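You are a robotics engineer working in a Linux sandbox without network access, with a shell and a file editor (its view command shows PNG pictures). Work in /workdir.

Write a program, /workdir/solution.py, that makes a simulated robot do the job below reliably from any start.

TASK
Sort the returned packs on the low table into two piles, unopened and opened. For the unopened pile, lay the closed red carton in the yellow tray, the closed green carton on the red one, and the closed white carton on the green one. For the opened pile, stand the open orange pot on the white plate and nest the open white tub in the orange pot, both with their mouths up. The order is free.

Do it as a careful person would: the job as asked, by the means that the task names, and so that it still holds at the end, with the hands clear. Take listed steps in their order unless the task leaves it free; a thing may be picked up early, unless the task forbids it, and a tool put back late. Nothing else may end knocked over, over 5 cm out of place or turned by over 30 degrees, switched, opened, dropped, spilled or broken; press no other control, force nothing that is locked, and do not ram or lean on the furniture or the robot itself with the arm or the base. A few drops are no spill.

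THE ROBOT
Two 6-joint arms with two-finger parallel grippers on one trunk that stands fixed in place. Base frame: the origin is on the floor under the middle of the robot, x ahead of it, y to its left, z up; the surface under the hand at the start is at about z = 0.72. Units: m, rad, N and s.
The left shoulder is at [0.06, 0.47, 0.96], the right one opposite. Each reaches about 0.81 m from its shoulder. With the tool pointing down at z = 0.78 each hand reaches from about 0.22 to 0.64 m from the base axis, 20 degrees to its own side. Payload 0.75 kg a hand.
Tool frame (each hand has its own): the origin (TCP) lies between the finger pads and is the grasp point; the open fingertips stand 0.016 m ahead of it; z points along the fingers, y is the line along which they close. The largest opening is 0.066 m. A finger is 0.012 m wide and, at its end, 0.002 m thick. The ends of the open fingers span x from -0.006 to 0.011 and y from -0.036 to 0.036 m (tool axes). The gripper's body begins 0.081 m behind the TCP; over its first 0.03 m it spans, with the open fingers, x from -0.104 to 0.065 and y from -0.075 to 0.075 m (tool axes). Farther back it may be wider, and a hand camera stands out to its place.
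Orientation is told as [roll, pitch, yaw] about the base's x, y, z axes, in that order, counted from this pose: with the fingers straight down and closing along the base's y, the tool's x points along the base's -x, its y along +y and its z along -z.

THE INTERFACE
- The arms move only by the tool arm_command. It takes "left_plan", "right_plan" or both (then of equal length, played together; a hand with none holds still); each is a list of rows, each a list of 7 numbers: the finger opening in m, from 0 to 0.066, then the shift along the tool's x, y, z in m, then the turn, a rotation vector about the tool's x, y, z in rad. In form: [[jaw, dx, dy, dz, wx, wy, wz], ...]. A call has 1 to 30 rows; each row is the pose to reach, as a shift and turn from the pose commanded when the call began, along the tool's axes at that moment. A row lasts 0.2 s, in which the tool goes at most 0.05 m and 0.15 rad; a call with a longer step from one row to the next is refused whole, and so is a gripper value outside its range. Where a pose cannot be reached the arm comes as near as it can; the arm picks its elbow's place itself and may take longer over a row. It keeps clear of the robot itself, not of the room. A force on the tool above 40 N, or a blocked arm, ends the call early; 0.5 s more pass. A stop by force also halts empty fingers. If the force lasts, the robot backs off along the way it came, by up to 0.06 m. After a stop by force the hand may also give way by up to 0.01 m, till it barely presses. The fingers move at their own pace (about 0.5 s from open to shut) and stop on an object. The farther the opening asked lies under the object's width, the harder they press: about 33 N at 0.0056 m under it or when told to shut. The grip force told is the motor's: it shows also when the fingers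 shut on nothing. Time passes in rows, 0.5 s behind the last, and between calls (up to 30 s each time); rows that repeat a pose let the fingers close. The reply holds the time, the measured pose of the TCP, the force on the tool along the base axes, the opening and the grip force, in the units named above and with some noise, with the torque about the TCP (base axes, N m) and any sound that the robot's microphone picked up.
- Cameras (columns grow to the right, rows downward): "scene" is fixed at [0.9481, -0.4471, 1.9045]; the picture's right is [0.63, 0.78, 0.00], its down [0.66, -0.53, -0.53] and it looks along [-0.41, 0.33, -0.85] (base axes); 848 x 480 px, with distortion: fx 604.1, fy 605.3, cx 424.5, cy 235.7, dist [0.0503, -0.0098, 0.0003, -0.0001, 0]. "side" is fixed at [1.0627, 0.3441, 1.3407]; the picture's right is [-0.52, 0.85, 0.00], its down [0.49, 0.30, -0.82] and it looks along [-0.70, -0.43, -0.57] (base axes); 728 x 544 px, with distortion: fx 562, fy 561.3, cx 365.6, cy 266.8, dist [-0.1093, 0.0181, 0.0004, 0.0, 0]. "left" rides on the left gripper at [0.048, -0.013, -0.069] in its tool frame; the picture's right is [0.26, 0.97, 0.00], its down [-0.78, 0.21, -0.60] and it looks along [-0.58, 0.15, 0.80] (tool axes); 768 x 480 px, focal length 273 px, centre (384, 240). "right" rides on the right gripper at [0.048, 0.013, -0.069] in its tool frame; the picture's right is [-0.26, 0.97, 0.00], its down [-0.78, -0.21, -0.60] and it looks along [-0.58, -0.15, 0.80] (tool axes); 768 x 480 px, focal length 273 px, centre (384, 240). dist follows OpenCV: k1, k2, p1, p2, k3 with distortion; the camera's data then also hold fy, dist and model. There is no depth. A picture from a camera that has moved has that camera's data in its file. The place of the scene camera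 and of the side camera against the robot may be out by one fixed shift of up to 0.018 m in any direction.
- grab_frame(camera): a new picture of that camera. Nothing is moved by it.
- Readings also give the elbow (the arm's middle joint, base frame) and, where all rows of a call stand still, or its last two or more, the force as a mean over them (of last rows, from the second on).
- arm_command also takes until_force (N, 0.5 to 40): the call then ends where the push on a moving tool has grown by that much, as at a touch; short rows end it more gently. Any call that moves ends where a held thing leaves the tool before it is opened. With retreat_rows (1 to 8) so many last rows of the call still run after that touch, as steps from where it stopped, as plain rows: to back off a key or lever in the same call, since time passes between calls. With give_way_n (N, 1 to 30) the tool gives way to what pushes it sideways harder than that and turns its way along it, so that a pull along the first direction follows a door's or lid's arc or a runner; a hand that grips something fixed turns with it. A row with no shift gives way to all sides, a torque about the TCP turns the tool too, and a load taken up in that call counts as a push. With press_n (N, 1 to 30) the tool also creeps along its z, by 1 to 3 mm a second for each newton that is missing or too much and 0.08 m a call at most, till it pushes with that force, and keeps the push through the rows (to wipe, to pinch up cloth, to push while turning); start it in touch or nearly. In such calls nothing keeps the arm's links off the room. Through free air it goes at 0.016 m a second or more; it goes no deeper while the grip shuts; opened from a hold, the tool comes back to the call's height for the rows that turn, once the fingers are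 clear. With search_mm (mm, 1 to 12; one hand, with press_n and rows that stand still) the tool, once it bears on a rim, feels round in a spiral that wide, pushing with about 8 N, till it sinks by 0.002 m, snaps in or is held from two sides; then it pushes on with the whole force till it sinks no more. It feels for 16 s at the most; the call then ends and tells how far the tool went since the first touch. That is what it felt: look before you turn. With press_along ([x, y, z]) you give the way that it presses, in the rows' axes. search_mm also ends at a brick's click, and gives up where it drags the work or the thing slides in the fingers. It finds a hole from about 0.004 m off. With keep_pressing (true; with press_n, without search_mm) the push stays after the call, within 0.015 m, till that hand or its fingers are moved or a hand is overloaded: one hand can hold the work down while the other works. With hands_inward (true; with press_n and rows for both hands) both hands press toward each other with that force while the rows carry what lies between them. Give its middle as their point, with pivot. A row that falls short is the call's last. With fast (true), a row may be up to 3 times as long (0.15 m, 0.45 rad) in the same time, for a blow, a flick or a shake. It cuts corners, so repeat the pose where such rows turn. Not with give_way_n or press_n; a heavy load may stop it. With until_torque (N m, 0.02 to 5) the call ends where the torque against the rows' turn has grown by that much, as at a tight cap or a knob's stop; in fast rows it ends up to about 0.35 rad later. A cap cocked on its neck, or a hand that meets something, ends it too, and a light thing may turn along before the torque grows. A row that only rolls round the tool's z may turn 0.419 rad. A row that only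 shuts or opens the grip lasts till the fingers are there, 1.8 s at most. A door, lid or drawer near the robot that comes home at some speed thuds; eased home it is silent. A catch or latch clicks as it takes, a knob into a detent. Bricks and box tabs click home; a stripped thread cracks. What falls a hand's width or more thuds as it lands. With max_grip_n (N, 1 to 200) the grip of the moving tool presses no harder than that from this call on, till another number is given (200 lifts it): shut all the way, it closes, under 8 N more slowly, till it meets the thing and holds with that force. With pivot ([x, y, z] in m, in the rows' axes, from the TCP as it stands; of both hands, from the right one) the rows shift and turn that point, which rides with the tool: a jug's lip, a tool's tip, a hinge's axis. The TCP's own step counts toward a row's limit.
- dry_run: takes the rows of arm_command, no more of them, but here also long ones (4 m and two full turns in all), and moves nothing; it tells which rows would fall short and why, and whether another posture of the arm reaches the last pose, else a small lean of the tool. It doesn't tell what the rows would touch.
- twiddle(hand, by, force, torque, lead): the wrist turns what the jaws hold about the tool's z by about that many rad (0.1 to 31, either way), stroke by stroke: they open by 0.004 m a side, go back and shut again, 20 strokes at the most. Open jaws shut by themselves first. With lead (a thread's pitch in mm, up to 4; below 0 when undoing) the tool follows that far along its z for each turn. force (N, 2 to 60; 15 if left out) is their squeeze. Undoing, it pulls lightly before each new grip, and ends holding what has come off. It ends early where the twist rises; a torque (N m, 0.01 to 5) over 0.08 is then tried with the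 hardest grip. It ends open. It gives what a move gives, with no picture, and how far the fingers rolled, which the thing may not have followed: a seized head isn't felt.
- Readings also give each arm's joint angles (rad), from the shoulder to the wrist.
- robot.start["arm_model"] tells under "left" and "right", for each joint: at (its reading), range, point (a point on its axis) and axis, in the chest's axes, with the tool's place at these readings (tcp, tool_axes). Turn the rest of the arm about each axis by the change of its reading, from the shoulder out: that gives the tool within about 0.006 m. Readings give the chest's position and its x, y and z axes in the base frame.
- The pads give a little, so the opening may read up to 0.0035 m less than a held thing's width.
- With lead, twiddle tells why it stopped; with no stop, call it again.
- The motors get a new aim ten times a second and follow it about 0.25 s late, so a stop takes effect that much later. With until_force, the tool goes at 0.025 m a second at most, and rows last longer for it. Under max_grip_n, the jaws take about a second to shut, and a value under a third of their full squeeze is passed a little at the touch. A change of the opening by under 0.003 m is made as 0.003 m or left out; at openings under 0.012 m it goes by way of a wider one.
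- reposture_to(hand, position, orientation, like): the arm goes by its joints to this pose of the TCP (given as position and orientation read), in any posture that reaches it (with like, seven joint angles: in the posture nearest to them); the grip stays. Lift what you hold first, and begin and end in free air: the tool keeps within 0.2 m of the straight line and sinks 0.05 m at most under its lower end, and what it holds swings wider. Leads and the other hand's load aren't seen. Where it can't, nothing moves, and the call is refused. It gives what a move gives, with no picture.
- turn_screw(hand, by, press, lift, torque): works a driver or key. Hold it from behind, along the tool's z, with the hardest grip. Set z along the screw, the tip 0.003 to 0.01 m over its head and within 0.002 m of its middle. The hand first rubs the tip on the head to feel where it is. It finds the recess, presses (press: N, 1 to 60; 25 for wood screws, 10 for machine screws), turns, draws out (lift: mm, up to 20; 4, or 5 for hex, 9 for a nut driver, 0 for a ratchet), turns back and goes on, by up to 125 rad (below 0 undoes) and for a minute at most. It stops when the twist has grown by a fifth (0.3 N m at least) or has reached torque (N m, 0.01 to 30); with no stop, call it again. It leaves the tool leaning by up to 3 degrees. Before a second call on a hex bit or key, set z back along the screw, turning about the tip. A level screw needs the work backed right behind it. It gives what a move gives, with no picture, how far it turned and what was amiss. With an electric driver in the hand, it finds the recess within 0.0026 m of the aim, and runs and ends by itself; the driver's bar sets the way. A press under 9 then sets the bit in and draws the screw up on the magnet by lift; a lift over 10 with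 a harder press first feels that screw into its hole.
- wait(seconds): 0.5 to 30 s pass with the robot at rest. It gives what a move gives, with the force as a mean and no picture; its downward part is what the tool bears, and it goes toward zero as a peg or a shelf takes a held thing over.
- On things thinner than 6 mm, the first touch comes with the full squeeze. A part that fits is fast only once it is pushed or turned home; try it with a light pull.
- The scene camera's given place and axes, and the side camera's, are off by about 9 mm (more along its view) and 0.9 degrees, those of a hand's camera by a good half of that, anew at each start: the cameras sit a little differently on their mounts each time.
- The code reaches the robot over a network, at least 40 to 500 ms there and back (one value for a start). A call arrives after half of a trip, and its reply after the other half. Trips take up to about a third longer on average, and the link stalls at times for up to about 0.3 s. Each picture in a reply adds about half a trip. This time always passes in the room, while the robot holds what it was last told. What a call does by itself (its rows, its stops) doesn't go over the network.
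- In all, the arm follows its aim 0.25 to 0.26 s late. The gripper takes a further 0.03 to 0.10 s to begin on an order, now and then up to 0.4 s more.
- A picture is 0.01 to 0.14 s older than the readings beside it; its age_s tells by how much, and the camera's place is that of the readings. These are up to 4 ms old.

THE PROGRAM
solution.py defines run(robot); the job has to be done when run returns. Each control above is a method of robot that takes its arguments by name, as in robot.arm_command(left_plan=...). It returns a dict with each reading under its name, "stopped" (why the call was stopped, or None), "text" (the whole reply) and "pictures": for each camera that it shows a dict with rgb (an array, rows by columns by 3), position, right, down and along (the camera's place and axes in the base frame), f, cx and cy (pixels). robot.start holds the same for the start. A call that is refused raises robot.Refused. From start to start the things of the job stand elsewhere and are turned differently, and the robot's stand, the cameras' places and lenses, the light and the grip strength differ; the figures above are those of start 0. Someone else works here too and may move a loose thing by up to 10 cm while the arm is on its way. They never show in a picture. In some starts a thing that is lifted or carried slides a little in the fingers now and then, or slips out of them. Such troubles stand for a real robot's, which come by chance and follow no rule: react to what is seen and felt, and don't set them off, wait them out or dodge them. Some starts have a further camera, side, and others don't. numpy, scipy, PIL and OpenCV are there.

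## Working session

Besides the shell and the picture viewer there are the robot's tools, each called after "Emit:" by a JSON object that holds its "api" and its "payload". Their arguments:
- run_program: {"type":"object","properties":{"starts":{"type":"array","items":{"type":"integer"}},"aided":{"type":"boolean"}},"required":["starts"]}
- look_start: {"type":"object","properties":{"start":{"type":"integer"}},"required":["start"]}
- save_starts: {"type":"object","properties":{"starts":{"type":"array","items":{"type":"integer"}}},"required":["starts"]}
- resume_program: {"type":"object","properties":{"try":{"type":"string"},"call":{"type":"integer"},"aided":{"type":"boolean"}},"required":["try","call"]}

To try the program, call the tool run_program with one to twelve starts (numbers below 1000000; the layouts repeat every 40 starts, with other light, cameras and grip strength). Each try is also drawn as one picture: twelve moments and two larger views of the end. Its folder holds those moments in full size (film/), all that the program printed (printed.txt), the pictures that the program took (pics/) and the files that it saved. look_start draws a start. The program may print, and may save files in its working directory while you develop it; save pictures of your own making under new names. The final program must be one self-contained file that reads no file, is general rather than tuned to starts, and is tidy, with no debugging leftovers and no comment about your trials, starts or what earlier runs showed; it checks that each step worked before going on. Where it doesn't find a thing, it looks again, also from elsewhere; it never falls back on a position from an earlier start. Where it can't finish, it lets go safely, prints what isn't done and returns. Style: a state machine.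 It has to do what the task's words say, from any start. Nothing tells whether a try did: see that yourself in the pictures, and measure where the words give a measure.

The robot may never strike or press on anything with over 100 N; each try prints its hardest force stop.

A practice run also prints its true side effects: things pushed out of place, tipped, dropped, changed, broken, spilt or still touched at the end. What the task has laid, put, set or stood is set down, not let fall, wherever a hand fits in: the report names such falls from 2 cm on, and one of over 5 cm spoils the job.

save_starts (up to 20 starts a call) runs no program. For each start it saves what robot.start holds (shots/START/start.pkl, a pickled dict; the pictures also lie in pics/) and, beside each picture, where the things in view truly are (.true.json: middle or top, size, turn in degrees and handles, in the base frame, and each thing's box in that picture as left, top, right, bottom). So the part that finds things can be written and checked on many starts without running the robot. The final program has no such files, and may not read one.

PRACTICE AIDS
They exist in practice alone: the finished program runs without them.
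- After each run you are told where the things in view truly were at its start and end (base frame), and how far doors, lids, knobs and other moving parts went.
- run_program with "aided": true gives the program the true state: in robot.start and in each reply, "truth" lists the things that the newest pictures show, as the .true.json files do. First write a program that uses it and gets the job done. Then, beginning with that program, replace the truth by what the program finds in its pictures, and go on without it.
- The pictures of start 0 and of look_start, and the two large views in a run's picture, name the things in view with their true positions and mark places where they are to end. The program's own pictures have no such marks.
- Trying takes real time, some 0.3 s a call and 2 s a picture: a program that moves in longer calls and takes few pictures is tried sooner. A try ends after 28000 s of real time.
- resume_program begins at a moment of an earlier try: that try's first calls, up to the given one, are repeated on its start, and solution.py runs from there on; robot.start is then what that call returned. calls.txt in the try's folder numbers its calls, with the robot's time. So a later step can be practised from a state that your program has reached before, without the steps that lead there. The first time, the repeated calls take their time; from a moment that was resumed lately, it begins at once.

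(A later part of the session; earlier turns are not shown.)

Emit:
{"api": "run_program", "payload": {"starts": [1037,1048,1049,1050,1051,1052,1053,1054,1055,1056,1057,1058]}}

```text
start 1037: the program ran to its end; ended at 463 s after 357 calls; force stops 0; side effects: none; picture: runs/023_start1037/film.png
truly, at the start (base frame, m): staples box middle [0.386, 0.213, 0.735], turned -177.0 degrees; tees tray top [0.667, 0.192, 0.723], turned -178.0 degrees; panel pins box middle [0.478, 0.123, 0.74], turned -44.0 degrees; bandage box middle [0.538, 0.27, 0.75], turned 96.0 degrees; screw pot middle [0.408, -0.051, 0.75], turned 13.0 degrees; side plate top [0.642, -0.147, 0.726], turned 5.0 degrees; screw tub middle [0.333, -0.187, 0.755], turned 172.0 degrees; screw pot top [0.408, -0.051, 0.724], turned 13.0 degrees; screw gun middle [0.349, 0.4, 0.877], turned 95.0 degrees; screw gun direction switch middle [0.357, 0.38, 0.894], slid to 0.0 (shut 0.0, open 0.012); screw gun trigger middle [0.349, 0.4, 0.883], slid to -0.0 (shut 0.0, open 0.006); battery pack middle [0.35, 0.39, 0.749], turned 95.0 degrees; screw gun chuck middle [0.337, 0.537, 0.93], turned to 0.0 degrees (shut 0.0, open 360.0); side plate middle [0.642, -0.147, 0.73], turned 5.0 degrees; tees tray middle [0.667, 0.192, 0.742], turned -178.0 degrees
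truly, at the end (base frame, m): staples box middle [0.666, 0.19, 0.739], turned 1.0 degrees; tees tray top [0.667, 0.192, 0.723], turned -178.0 degrees; panel pins box middle [0.663, 0.188, 0.774], turned -14.0 degrees; bandage box middle [0.663, 0.187, 0.824], turned 166.0 degrees; screw pot middle [0.642, -0.151, 0.756], turned -60.0 degrees; side plate top [0.642, -0.147, 0.726], turned 5.0 degrees; screw tub middle [0.641, -0.15, 0.765], turned 83.0 degrees; screw pot top [0.642, -0.151, 0.73], turned -60.0 degrees; screw gun direction switch middle [0.357, 0.38, 0.894], slid to 0.0 (shut 0.0, open 0.012); screw gun middle [0.349, 0.4, 0.877], turned 95.0 degrees; screw gun trigger middle [0.349, 0.4, 0.883], slid to -0.0 (shut 0.0, open 0.006); screw gun chuck middle [0.337, 0.537, 0.93], turned to 0.0 degrees (shut 0.0, open 360.0); battery pack middle [0.35, 0.39, 0.749], turned 95.0 degrees
truly, parts that move: screw gun direction switch slides from 0 (shut) to 12 (open) mm: 0 at the start, 0 to 0 on the way, 0 at the end; screw gun trigger slides from 0 (shut) to 6 (open) mm: -0 at the start, -0 to -0 on the way, -0 at the end; screw gun chuck turns from 0 (shut) to 360 (open) degrees: 0 at the start, 0 to 0 on the way, 0 at the end
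CARRY: the left arm stopped: out of reach
Both piles stand.

start 1048: the program ran to its end; ended at 608 s after 372 calls; force stops 0; side effects: none; picture: runs/023_start1048/film.png
truly, at the start (base frame, m): staples box middle [0.324, 0.128, 0.735], turned 96.0 degrees; tees tray top [0.668, 0.19, 0.723], turned -119.0 degrees; panel pins box middle [0.329, 0.009, 0.74], turned -7.0 degrees; bandage box middle [0.434, 0.091, 0.75], turned -84.0 degrees; screw pot middle [0.357, -0.094, 0.75], turned -92.0 degrees; side plate top [0.628, -0.134, 0.726], turned 60.0 degrees; screw tub middle [0.345, -0.234, 0.755], turned -152.0 degrees; screw pot top [0.357, -0.094, 0.724], turned -92.0 degrees; screw gun middle [0.349, 0.35, 0.877], turned 95.0 degrees; screw gun direction switch middle [0.357, 0.33, 0.894], slid to 0.0 (shut 0.0, open 0.012); screw gun trigger middle [0.349, 0.35, 0.883], slid to -0.0 (shut 0.0, open 0.006); battery pack middle [0.35, 0.34, 0.749], turned 95.0 degrees; screw gun chuck middle [0.337, 0.487, 0.93], turned to 0.0 degrees (shut 0.0, open 360.0); side plate middle [0.628, -0.134, 0.73], turned 60.0 degrees
truly, at the end (base frame, m): staples box middle [0.644, 0.206, 0.739], turned -29.0 degrees; tees tray top [0.671, 0.189, 0.723], turned -118.0 degrees; panel pins box middle [0.644, 0.207, 0.774], turned -30.0 degrees; bandage box middle [0.643, 0.208, 0.824], turned 177.0 degrees; screw pot middle [0.628, -0.126, 0.756], turned -36.0 degrees; screw tub middle [0.629, -0.127, 0.765], turned 72.0 degrees; screw gun chuck middle [0.337, 0.487, 0.93], turned to 0.0 degrees (shut 0.0, open 360.0); screw gun direction switch middle [0.357, 0.33, 0.894], slid to 0.0 (shut 0.0, open 0.012); screw gun middle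 [0.349, 0.35, 0.877], turned 95.0 degrees; screw gun trigger middle [0.349, 0.35, 0.883], slid to -0.0 (shut 0.0, open 0.006); battery pack middle [0.35, 0.34, 0.749], turned 95.0 degrees
truly, parts that move: screw gun direction switch slides from 0 (shut) to 12 (open) mm: 0 at the start, 0 to 0 on the way, 0 at the end; screw gun trigger slides from 0 (shut) to 6 (open) mm: -0 at the start, -0 to -0 on the way, -0 at the end; screw gun chuck turns from 0 (shut) to 360 (open) degrees: 0 at the start, 0 to 0 on the way, 0 at the end
Both piles stand.

start 1049: the program ran to its end; ended at 501 s after 325 calls; force stops 0; side effects: none; picture: runs/023_start1049/film.png
truly, at the start (base frame, m): staples box middle [0.347, 0.237, 0.735], turned 166.0 degrees; tees tray top [0.612, 0.102, 0.723], turned 91.0 degrees; panel pins box middle [0.409, 0.077, 0.74], turned -142.0 degrees; bandage box middle [0.408, 0.158, 0.75], turned -169.0 degrees; screw pot middle [0.317, -0.057, 0.75], turned 114.0 degrees; side plate top [0.611, -0.14, 0.726], turned -153.0 degrees; screw tub middle [0.307, -0.21, 0.755], turned 92.0 degrees; screw pot top [0.317, -0.057, 0.724], turned 114.0 degrees; screw gun middle [0.349, 0.4, 0.877], turned 95.0 degrees; screw gun direction switch middle [0.357, 0.381, 0.894], slid to 0.0 (shut 0.0, open 0.012); screw gun trigger middle [0.349, 0.4, 0.883], slid to -0.0 (shut 0.0, open 0.006); screw gun chuck middle [0.337, 0.537, 0.93], turned to 0.0 degrees (shut 0.0, open 360.0); battery pack middle [0.35, 0.39, 0.749], turned 95.0 degrees
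truly, at the end (base frame, m): staples box middle [0.615, 0.097, 0.739], turned 142.0 degrees; tees tray top [0.613, 0.102, 0.723], turned 91.0 degrees; panel pins box middle [0.616, 0.098, 0.774], turned 142.0 degrees; bandage box middle [0.616, 0.097, 0.824], turned 142.0 degrees; screw pot middle [0.609, -0.13, 0.756], turned 173.0 degrees; side plate top [0.611, -0.14, 0.726], turned -153.0 degrees; screw tub middle [0.609, -0.129, 0.765], turned 164.0 degrees; screw pot top [0.609, -0.13, 0.73], turned 173.0 degrees; screw gun direction switch middle [0.357, 0.381, 0.894], slid to 0.0 (shut 0.0, open 0.012); screw gun middle [0.349, 0.4, 0.877], turned 95.0 degrees; screw gun trigger middle [0.349, 0.4, 0.883], slid to -0.0 (shut 0.0, open 0.006); battery pack middle [0.35, 0.39, 0.749], turned 95.0 degrees
truly, parts that move: screw gun direction switch slides from 0 (shut) to 12 (open) mm: 0 at the start, 0 to 0 on the way, 0 at the end; screw gun trigger slides from 0 (shut) to 6 (open) mm: -0 at the start, -0 to -0 on the way, -0 at the end; screw gun chuck turns from 0 (shut) to 360 (open) degrees: 0 at the start, 0 to 0 on the way, 0 at the end
Both piles stand.

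start 1050: the program ran to its end; ended at 561 s after 351 calls; force stops 0; side effects: none; picture: runs/023_start1050/film.png
truly, at the start (base frame, m): staples box middle [0.321, -0.05, 0.735], turned -117.0 degrees; tees tray top [0.673, -0.114, 0.723], turned -82.0 degrees; panel pins box middle [0.427, -0.106, 0.74], turned -9.0 degrees; bandage box middle [0.545, 0.041, 0.75], turned -176.0 degrees; screw pot middle [0.396, -0.229, 0.75], turned 89.0 degrees; side plate top [0.577, -0.343, 0.726], turned 176.0 degrees; screw tub middle [0.338, -0.349, 0.755], turned -177.0 degrees; screw pot top [0.396, -0.229, 0.724], turned 89.0 degrees; screw gun middle [0.349, 0.2, 0.877], turned 95.0 degrees; screw gun direction switch middle [0.357, 0.18, 0.894], slid to 0.0 (shut 0.0, open 0.012); screw gun trigger middle [0.349, 0.2, 0.883], slid to -0.0 (shut 0.0, open 0.006); battery pack middle [0.35, 0.19, 0.749], turned 95.0 degrees; screw gun chuck middle [0.337, 0.337, 0.93], turned to 0.0 degrees (shut 0.0, open 360.0); side plate middle [0.577, -0.343, 0.73], turned 176.0 degrees; tees tray middle [0.673, -0.114, 0.742], turned -82.0 degrees
truly, at the end (base frame, m): staples box middle [0.638, -0.122, 0.739], turned 14.0 degrees; tees tray top [0.673, -0.114, 0.723], turned -82.0 degrees; panel pins box middle [0.638, -0.12, 0.774], turned 13.0 degrees; bandage box middle [0.638, -0.12, 0.824], turned -166.0 degrees; screw pot middle [0.578, -0.344, 0.756], turned 88.0 degrees; side plate top [0.577, -0.343, 0.726], turned 176.0 degrees; screw tub middle [0.58, -0.344, 0.765], turned 141.0 degrees; screw pot top [0.578, -0.344, 0.73], turned 88.0 degrees; screw gun chuck middle [0.337, 0.337, 0.93], turned to 0.0 degrees (shut 0.0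, open 360.0); screw gun trigger middle [0.349, 0.2, 0.883], slid to -0.0 (shut 0.0, open 0.006); screw gun direction switch middle [0.357, 0.18, 0.894], slid to 0.0 (shut 0.0, open 0.012); screw gun middle [0.349, 0.2, 0.877], turned 95.0 degrees; battery pack middle [0.35, 0.19, 0.749], turned 95.0 degrees
truly, parts that move: screw gun direction switch slides from 0 (shut) to 12 (open) mm: 0 at the start, 0 to 0 on the way, 0 at the end; screw gun trigger slides from 0 (shut) to 6 (open) mm: -0 at the start, -0 to -0 on the way, -0 at the end; screw gun chuck turns from 0 (shut) to 360 (open) degrees: 0 at the start, 0 to 0 on the way, 0 at the end
Both piles stand.

start 1051: the program ran to its end; ended at 561 s after 415 calls; force stops 0; side effects: none; picture: runs/023_start1051/film.png
truly, at the start (base frame, m): staples box middle [0.404, 0.238, 0.735], turned 156.0 degrees; tees tray top [0.647, 0.094, 0.723], turned -83.0 degrees; panel pins box middle [0.345, 0.042, 0.74], turned 79.0 degrees; bandage box middle [0.535, 0.242, 0.75], turned 149.0 degrees; screw pot middle [0.465, -0.068, 0.75], turned -93.0 degrees; side plate top [0.647, -0.126, 0.726], turned 173.0 degrees; screw tub middle [0.319, -0.093, 0.755], turned -81.0 degrees; screw pot top [0.465, -0.068, 0.724], turned -93.0 degrees; screw gun middle [0.349, 0.4, 0.877], turned 95.0 degrees; screw gun direction switch middle [0.357, 0.381, 0.894], slid to 0.0 (shut 0.0, open 0.012); screw gun trigger middle [0.349, 0.4, 0.883], slid to -0.0 (shut 0.0, open 0.006); battery pack middle [0.35, 0.39, 0.749], turned 95.0 degrees; screw gun chuck middle [0.337, 0.537, 0.93], turned to 0.0 degrees (shut 0.0, open 360.0); side plate middle [0.647, -0.126, 0.73], turned 173.0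 degrees
truly, at the end (base frame, m): staples box middle [0.621, 0.088, 0.739], turned 140.0 degrees; tees tray top [0.648, 0.093, 0.723], turned -83.0 degrees; panel pins box middle [0.623, 0.089, 0.774], turned 139.0 degrees; bandage box middle [0.625, 0.087, 0.824], turned 141.0 degrees; screw pot middle [0.648, -0.128, 0.756], turned -146.0 degrees; screw tub middle [0.649, -0.127, 0.765], turned -167.0 degrees; screw gun direction switch middle [0.357, 0.381, 0.894], slid to 0.0 (shut 0.0, open 0.012); screw gun middle [0.349, 0.4, 0.877], turned 95.0 degrees; screw gun trigger middle [0.349, 0.4, 0.883], slid to -0.0 (shut 0.0, open 0.006); screw gun chuck middle [0.337, 0.537, 0.93], turned to 0.0 degrees (shut 0.0, open 360.0); battery pack middle [0.35, 0.39, 0.749], turned 95.0 degrees
truly, parts that move: screw gun direction switch slides from 0 (shut) to 12 (open) mm: 0 at the start, 0 to 0 on the way, 0 at the end; screw gun trigger slides from 0 (shut) to 6 (open) mm: -0 at the start, -0 to -0 on the way, -0 at the end; screw gun chuck turns from 0 (shut) to 360 (open) degrees: 0 at the start, 0 to 0 on the way, 0 at the end
APPROACH: the red carton isn't where it was
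Both piles stand.

start 1052: the program ran to its end; ended at 448 s after 311 calls; force stops 0; side effects: none; picture: runs/023_start1052/film.png
truly, at the start (base frame, m): staples box middle [0.32, 0.236, 0.735], turned -15.0 degrees; tees tray top [0.664, 0.186, 0.723], turned 11.0 degrees; panel pins box middle [0.395, 0.074, 0.74], turned 109.0 degrees; bandage box middle [0.472, 0.061, 0.75], turned 80.0 degrees; screw pot middle [0.405, -0.055, 0.75], turned -75.0 degrees; side plate top [0.608, -0.147, 0.726], turned 87.0 degrees; screw tub middle [0.421, -0.204, 0.755], turned 161.0 degrees; screw pot top [0.405, -0.055, 0.724], turned -75.0 degrees; screw gun middle [0.349, 0.4, 0.877], turned 95.0 degrees; screw gun direction switch middle [0.357, 0.381, 0.894], slid to 0.0 (shut 0.0, open 0.012); screw gun trigger middle [0.349, 0.4, 0.883], slid to -0.0 (shut 0.0, open 0.006); battery pack middle [0.35, 0.39, 0.749], turned 95.0 degrees; screw gun chuck middle [0.337, 0.537, 0.93], turned to 0.0 degrees (shut 0.0, open 360.0); side plate middle [0.608, -0.147, 0.73], turned 87.0 degrees; tees tray middle [0.664, 0.186, 0.742], turned 11.0 degrees
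truly, at the end (base frame, m): staples box middle [0.664, 0.217, 0.739], turned -166.0 degrees; tees tray top [0.665, 0.186, 0.723], turned 10.0 degrees; panel pins box middle [0.663, 0.22, 0.774], turned 164.0 degrees; bandage box middle [0.663, 0.22, 0.824], turned 165.0 degrees; screw pot middle [0.609, -0.15, 0.756], turned -151.0 degrees; screw tub middle [0.608, -0.149, 0.765], turned 105.0 degrees; screw gun direction switch middle [0.357, 0.381, 0.894], slid to 0.0 (shut 0.0, open 0.012); screw gun middle [0.349, 0.4, 0.877], turned 95.0 degrees; screw gun trigger middle [0.349, 0.4, 0.883], slid to -0.0 (shut 0.0, open 0.006); screw gun chuck middle [0.337, 0.537, 0.93], turned to 0.0 degrees (shut 0.0, open 360.0); battery pack middle [0.35, 0.39, 0.749], turned 95.0 degrees
truly, parts that move: screw gun direction switch slides from 0 (shut) to 12 (open) mm: 0 at the start, 0 to 0 on the way, 0 at the end; screw gun trigger slides from 0 (shut) to 6 (open) mm: -0 at the start, -0 to -0 on the way, -0 at the end; screw gun chuck turns from 0 (shut) to 360 (open) degrees: 0 at the start, 0 to 0 on the way, 0 at the end
Both piles stand.

start 1053: the program ran to its end; ended at 467 s after 370 calls; force stops 0; side effects: none; picture: runs/023_start1053/film.png
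truly, at the start (base frame, m): staples box middle [0.289, 0.185, 0.735], turned 129.0 degrees; tees tray top [0.576, 0.049, 0.723], turned -81.0 degrees; panel pins box middle [0.305, -0.006, 0.74], turned -125.0 degrees; bandage box middle [0.421, 0.052, 0.75], turned -93.0 degrees; screw pot middle [0.347, -0.119, 0.75], turned -96.0 degrees; side plate top [0.565, -0.198, 0.726], turned -97.0 degrees; screw tub middle [0.307, -0.236, 0.755], turned 95.0 degrees; screw pot top [0.347, -0.119, 0.724], turned -96.0 degrees; screw gun middle [0.299, 0.35, 0.877], turned 95.0 degrees; screw gun direction switch middle [0.307, 0.331, 0.894], slid to 0.0 (shut 0.0, open 0.012); screw gun trigger middle [0.299, 0.35, 0.883], slid to -0.0 (shut 0.0, open 0.006); tees tray middle [0.576, 0.049, 0.742], turned -81.0 degrees; battery pack middle [0.3, 0.34, 0.749], turned 95.0 degrees; side plate middle [0.565, -0.198, 0.73], turned -97.0 degrees; screw gun chuck middle [0.287, 0.487, 0.93], turned to 0.0 degrees (shut 0.0, open 360.0)
truly, at the end (base frame, m): staples box middle [0.557, 0.045, 0.739], turned -49.0 degrees; tees tray top [0.576, 0.049, 0.723], turned -81.0 degrees; panel pins box middle [0.556, 0.05, 0.774], turned -50.0 degrees; bandage box middle [0.554, 0.052, 0.824], turned -49.0 degrees; screw pot middle [0.56, -0.205, 0.756], turned -136.0 degrees; side plate top [0.565, -0.198, 0.726], turned -97.0 degrees; screw tub middle [0.561, -0.204, 0.765], turned 28.0 degrees; screw pot top [0.56, -0.205, 0.73], turned -136.0 degrees; screw gun chuck middle [0.287, 0.487, 0.93], turned to 0.0 degrees (shut 0.0, open 360.0); screw gun direction switch middle [0.307, 0.331, 0.894], slid to 0.0 (shut 0.0, open 0.012); screw gun middle [0.299, 0.35, 0.877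], turned 95.0 degrees; screw gun trigger middle [0.299, 0.35, 0.883], slid to -0.0 (shut 0.0, open 0.006); battery pack middle [0.3, 0.34, 0.749], turned 95.0 degrees
truly, parts that move: screw gun direction switch slides from 0 (shut) to 12 (open) mm: 0 at the start, 0 to 0 on the way, 0 at the end; screw gun trigger slides from 0 (shut) to 6 (open) mm: -0 at the start, -0 to -0 on the way, -0 at the end; screw gun chuck turns from 0 (shut) to 360 (open) degrees: 0 at the start, 0 to 0 on the way, 0 at the end
APPROACH: the white carton isn't where it was
Both piles stand.

start 1054: the program ran to its end; ended at 406 s after 311 calls; force stops 0; side effects: none; picture: runs/023_start1054/film.png
truly, at the start (base frame, m): staples box middle [0.342, 0.167, 0.735], turned -131.0 degrees; tees tray top [0.622, 0.147, 0.723], turned 47.0 degrees; panel pins box middle [0.366, 0.072, 0.74], turned -14.0 degrees; bandage box middle [0.441, 0.237, 0.75], turned 108.0 degrees; screw pot middle [0.34, -0.061, 0.75], turned -49.0 degrees; side plate top [0.635, -0.119, 0.726], turned -87.0 degrees; screw tub middle [0.456, -0.195, 0.755], turned -8.0 degrees; screw pot top [0.34, -0.061, 0.724], turned -49.0 degrees; screw gun middle [0.299, 0.4, 0.877], turned 95.0 degrees; screw gun direction switch middle [0.307, 0.381, 0.894], slid to 0.0 (shut 0.0, open 0.012); screw gun trigger middle [0.299, 0.4, 0.883], slid to -0.0 (shut 0.0, open 0.006); battery pack middle [0.3, 0.39, 0.749], turned 95.0 degrees; tees tray middle [0.622, 0.147, 0.742], turned 47.0 degrees; screw gun chuck middle [0.287, 0.537, 0.93], turned to 0.0 degrees (shut 0.0, open 360.0); side plate middle [0.635, -0.119, 0.73], turned -87.0 degrees
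truly, at the end (base frame, m): staples box middle [0.599, 0.172, 0.739], turned 136.0 degrees; tees tray top [0.622, 0.147, 0.723], turned 47.0 degrees; panel pins box middle [0.599, 0.173, 0.774], turned -45.0 degrees; bandage box middle [0.6, 0.174, 0.824], turned -59.0 degrees; screw pot middle [0.637, -0.119, 0.756], turned -22.0 degrees; side plate top [0.635, -0.119, 0.726], turned -87.0 degrees; screw tub middle [0.636, -0.118, 0.765], turned -86.0 degrees; screw pot top [0.637, -0.119, 0.73], turned -22.0 degrees; screw gun direction switch middle [0.307, 0.381, 0.894], slid to 0.0 (shut 0.0, open 0.012); screw gun middle [0.299, 0.4, 0.877], turned 95.0 degrees; screw gun trigger middle [0.299, 0.4, 0.883], slid to -0.0 (shut 0.0, open 0.006); screw gun chuck middle [0.287, 0.537, 0.93], turned to 0.0 degrees (shut 0.0, open 360.0); battery pack middle [0.3, 0.39, 0.749], turned 95.0 degrees
truly, parts that move: screw gun direction switch slides from 0 (shut) to 12 (open) mm: 0 at the start, 0 to 0 on the way, 0 at the end; screw gun trigger slides from 0 (shut) to 6 (open) mm: -0 at the start, -0 to -0 on the way, -0 at the end; screw gun chuck turns from 0 (shut) to 360 (open) degrees: 0 at the start, 0 to 0 on the way, 0 at the end
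Both piles stand.

start 1055: the program ran to its end; ended at 539 s after 401 calls; force stops 2, the hardest at 40 N; side effects: none; picture: runs/023_start1055/film.png
truly, at the start (base frame, m): staples box middle [0.378, 0.071, 0.735], turned 89.0 degrees; tees tray top [0.625, 0.033, 0.723], turned -82.0 degrees; panel pins box middle [0.388, -0.033, 0.74], turned -171.0 degrees; bandage box middle [0.556, 0.172, 0.75], turned -113.0 degrees; screw pot middle [0.352, -0.145, 0.75], turned 59.0 degrees; side plate top [0.663, -0.182, 0.726], turned -103.0 degrees; screw tub middle [0.322, -0.289, 0.755], turned -65.0 degrees; screw pot top [0.352, -0.145, 0.724], turned 59.0 degrees; screw gun middle [0.349, 0.3, 0.877], turned 95.0 degrees; screw gun direction switch middle [0.357, 0.28, 0.894], slid to 0.0 (shut 0.0, open 0.012); screw gun trigger middle [0.349, 0.3, 0.883], slid to -0.0 (shut 0.0, open 0.006); battery pack middle [0.35, 0.29, 0.749], turned 95.0 degrees; screw gun chuck middle [0.337, 0.437, 0.93], turned to 0.0 degrees (shut 0.0, open 360.0); tees tray middle [0.625, 0.033, 0.742], turned -82.0 degrees; side plate middle [0.663, -0.182, 0.73], turned -103.0 degrees
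truly, at the end (base frame, m): staples box middle [0.592, 0.02, 0.739], turned 33.0 degrees; tees tray top [0.625, 0.033, 0.723], turned -82.0 degrees; panel pins box middle [0.589, 0.019, 0.774], turned -131.0 degrees; bandage box middle [0.589, 0.02, 0.824], turned -52.0 degrees; screw pot middle [0.657, -0.176, 0.756], turned -29.0 degrees; side plate top [0.663, -0.182, 0.726], turned -103.0 degrees; screw tub middle [0.656, -0.174, 0.765], turned 140.0 degrees; screw pot top [0.657, -0.176, 0.73], turned -29.0 degrees; screw gun chuck middle [0.337, 0.437, 0.93], turned to 0.0 degrees (shut 0.0, open 360.0); screw gun direction switch middle [0.357, 0.28, 0.894], slid to 0.0 (shut 0.0, open 0.012); screw gun trigger middle [0.349, 0.3, 0.883], slid to -0.0 (shut 0.0, open 0.006); screw gun middle [0.349, 0.3, 0.877], turned 95.0 degrees; battery pack middle [0.35, 0.29, 0.749], turned 95.0 degrees
truly, parts that move: screw gun direction switch slides from 0 (shut) to 12 (open) mm: 0 at the start, 0 to 0 on the way, 0 at the end; screw gun trigger slides from 0 (shut) to 6 (open) mm: -0 at the start, -0 to -0 on the way, -0 at the end; screw gun chuck turns from 0 (shut) to 360 (open) degrees: 0 at the start, 0 to 0 on the way, 0 at the end
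Both piles stand.

start 1056: the program ran to its end; ended at 381 s after 319 calls; force stops 0; side effects: none; picture: runs/023_start1056/film.png
truly, at the start (base frame, m): staples box middle [0.363, 0.127, 0.735], turned -168.0 degrees; tees tray top [0.664, 0.129, 0.723], turned 84.0 degrees; panel pins box middle [0.332, -0.054, 0.74], turned -174.0 degrees; bandage box middle [0.492, 0.134, 0.75], turned -136.0 degrees; screw pot middle [0.437, -0.018, 0.75], turned -86.0 degrees; side plate top [0.633, -0.13, 0.726], turned 162.0 degrees; screw tub middle [0.309, -0.251, 0.755], turned 169.0 degrees; screw pot top [0.437, -0.018, 0.724], turned -86.0 degrees; screw gun middle [0.349, 0.35, 0.877], turned 95.0 degrees; screw gun direction switch middle [0.357, 0.33, 0.894], slid to 0.0 (shut 0.0, open 0.012); screw gun trigger middle [0.349, 0.35, 0.883], slid to -0.0 (shut 0.0, open 0.006); battery pack middle [0.35, 0.34, 0.749], turned 95.0 degrees; side plate middle [0.633, -0.13, 0.73], turned 162.0 degrees; screw gun chuck middle [0.337, 0.487, 0.93], turned to 0.0 degrees (shut 0.0, open 360.0); tees tray middle [0.664, 0.129, 0.742], turned 84.0 degrees
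truly, at the end (base frame, m): staples box middle [0.631, 0.134, 0.739], turned 173.0 degrees; tees tray top [0.664, 0.129, 0.723], turned 84.0 degrees; panel pins box middle [0.628, 0.135, 0.774], turned 157.0 degrees; bandage box middle [0.627, 0.134, 0.824], turned 158.0 degrees; screw pot middle [0.635, -0.139, 0.756], turned -141.0 degrees; side plate top [0.633, -0.13, 0.726], turned 162.0 degrees; screw tub middle [0.636, -0.137, 0.765], turned 61.0 degrees; screw gun chuck middle [0.337, 0.487, 0.93], turned to 0.0 degrees (shut 0.0, open 360.0); screw gun direction switch middle [0.357, 0.33, 0.894], slid to 0.0 (shut 0.0, open 0.012); screw gun middle [0.349, 0.35, 0.877], turned 95.0 degrees; screw gun trigger middle [0.349, 0.35, 0.883], slid to -0.0 (shut 0.0, open 0.006); battery pack middle [0.35, 0.34, 0.749], turned 95.0 degrees
truly, parts that move: screw gun direction switch slides from 0 (shut) to 12 (open) mm: 0 at the start, 0 to 0 on the way, 0 at the end; screw gun trigger slides from 0 (shut) to 6 (open) mm: -0 at the start, -0 to -0 on the way, -0 at the end; screw gun chuck turns from 0 (shut) to 360 (open) degrees: 0 at the start, 0 to 0 on the way, 0 at the end
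Both piles stand.

start 1057: the program ran to its end; ended at 471 s after 324 calls; force stops 0; side effects: none; picture: runs/023_start1057/film.png
truly, at the start (base frame, m): staples box middle [0.627, -0.163, 0.735], turned 122.0 degrees; tees tray top [0.345, -0.069, 0.723], turned -166.0 degrees; panel pins box middle [0.566, 0.14, 0.74], turned 148.0 degrees; bandage box middle [0.533, -0.009, 0.75], turned -15.0 degrees; screw pot middle [0.531, 0.262, 0.75], turned -177.0 degrees; side plate top [0.308, 0.224, 0.726], turned -178.0 degrees; screw tub middle [0.658, 0.299, 0.755], turned -119.0 degrees; screw pot top [0.531, 0.262, 0.724], turned -177.0 degrees; side plate middle [0.308, 0.224, 0.73], turned -178.0 degrees; tees tray middle [0.345, -0.069, 0.742], turned -166.0 degrees
truly, at the end (base frame, m): staples box middle [0.344, -0.068, 0.739], turned 13.0 degrees; tees tray top [0.344, -0.07, 0.723], turned -166.0 degrees; panel pins box middle [0.345, -0.068, 0.774], turned 117.0 degrees; bandage box middle [0.345, -0.069, 0.824], turned -31.0 degrees; screw pot middle [0.307, 0.216, 0.756], turned 143.0 degrees; screw tub middle [0.309, 0.216, 0.765], turned -50.0 degrees; screw pot top [0.307, 0.216, 0.73], turned 143.0 degrees; screw gun chuck middle [0.663, -0.437, 0.93], turned to 0.0 degrees (shut 0.0, open 360.0); screw gun direction switch middle [0.643, -0.281, 0.894], slid to 0.0 (shut 0.0, open 0.012); screw gun middle [0.651, -0.3, 0.877], turned -85.0 degrees; screw gun trigger middle [0.651, -0.3, 0.883], slid to -0.0 (shut 0.0, open 0.006); side plate middle [0.308, 0.224, 0.73], turned -178.0 degrees
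truly, parts that move: screw gun chuck turns from 0 (shut) to 360 (open) degrees: 0 at the start, 0 to 0 on the way, 0 at the end; screw gun direction switch slides from 0 (shut) to 12 (open) mm: 0 at the start, 0 to 0 on the way, 0 at the end; screw gun trigger slides from 0 (shut) to 6 (open) mm: -0 at the start, -0 to -0 on the way, -0 at the end
APPROACH: the red carton isn't where it was
Both piles stand.

start 1058: the program ran to its end; ended at 429 s after 317 calls; force stops 0; side effects: none; picture: runs/023_start1058/film.png
truly, at the start (base frame, m): staples box middle [0.4, 0.222, 0.735], turned 79.0 degrees; tees tray top [0.589, 0.185, 0.723], turned 163.0 degrees; panel pins box middle [0.433, 0.013, 0.74], turned -7.0 degrees; bandage box middle [0.447, 0.109, 0.75], turned 92.0 degrees; screw pot middle [0.407, -0.092, 0.75], turned -83.0 degrees; side plate top [0.586, -0.194, 0.726], turned -90.0 degrees; screw tub middle [0.319, -0.264, 0.755], turned 96.0 degrees; screw pot top [0.407, -0.092, 0.724], turned -83.0 degrees; screw gun middle [0.299, 0.35, 0.877], turned 95.0 degrees; screw gun direction switch middle [0.307, 0.331, 0.894], slid to 0.0 (shut 0.0, open 0.012); screw gun trigger middle [0.299, 0.35, 0.883], slid to -0.0 (shut 0.0, open 0.006); battery pack middle [0.3, 0.34, 0.749], turned 95.0 degrees; screw gun chuck middle [0.287, 0.487, 0.93], turned to 0.0 degrees (shut 0.0, open 360.0); side plate middle [0.586, -0.194, 0.73], turned -90.0 degrees
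truly, at the end (base frame, m): staples box middle [0.592, 0.185, 0.739], turned -17.0 degrees; tees tray top [0.589, 0.185, 0.723], turned 163.0 degrees; panel pins box middle [0.592, 0.184, 0.774], turned 11.0 degrees; bandage box middle [0.592, 0.185, 0.824], turned 163.0 degrees; screw pot middle [0.581, -0.193, 0.756], turned -142.0 degrees; screw tub middle [0.582, -0.193, 0.765], turned -18.0 degrees; screw gun middle [0.299, 0.35, 0.877], turned 95.0 degrees; screw gun direction switch middle [0.307, 0.331, 0.894], slid to 0.0 (shut 0.0, open 0.012); screw gun trigger middle [0.299, 0.35, 0.883], slid to -0.0 (shut 0.0, open 0.006); screw gun chuck middle [0.287, 0.487, 0.93], turned to 0.0 degrees (shut 0.0, open 360.0); battery pack middle [0.3, 0.34, 0.749], turned 95.0 degrees
truly, parts that move: screw gun direction switch slides from 0 (shut) to 12 (open) mm: 0 at the start, 0 to 0 on the way, 0 at the end; screw gun trigger slides from 0 (shut) to 6 (open) mm: -0 at the start, -0 to -0 on the way, -0 at the end; screw gun chuck turns from 0 (shut) to 360 (open) degrees: 0 at the start, 0 to 0 on the way, 0 at the end
Both piles stand.
```

```bash
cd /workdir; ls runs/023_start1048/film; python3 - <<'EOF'
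import glob,cv2,numpy as np
ims=[]
for d in sorted(glob.glob('runs/023_start*')):
    f=sorted(glob.glob(d+'/pics/*_scene.png'))[-1]
    im=cv2.imread(f)[20:460,120:760].copy()
    cv2.putText(im,d[-4:],(8,30),0,1,(0,0,255),2); ims.append(cv2.resize(im,(480,330),interpolation=cv2.INTER_AREA))
cv2.imwrite('dev/ends_023.png',np.vstack([np.hstack(ims[i:i+4]) for i in (0,4,8)]))
EOF
```

```text
00_0s.png
01_30s.png
02_79s.png
03_117s.png
04_153s.png
05_223s.png
06_290s.png
07_394s.png
08_439s.png
09_488s.png
10_570s.png
11_608s.png
```

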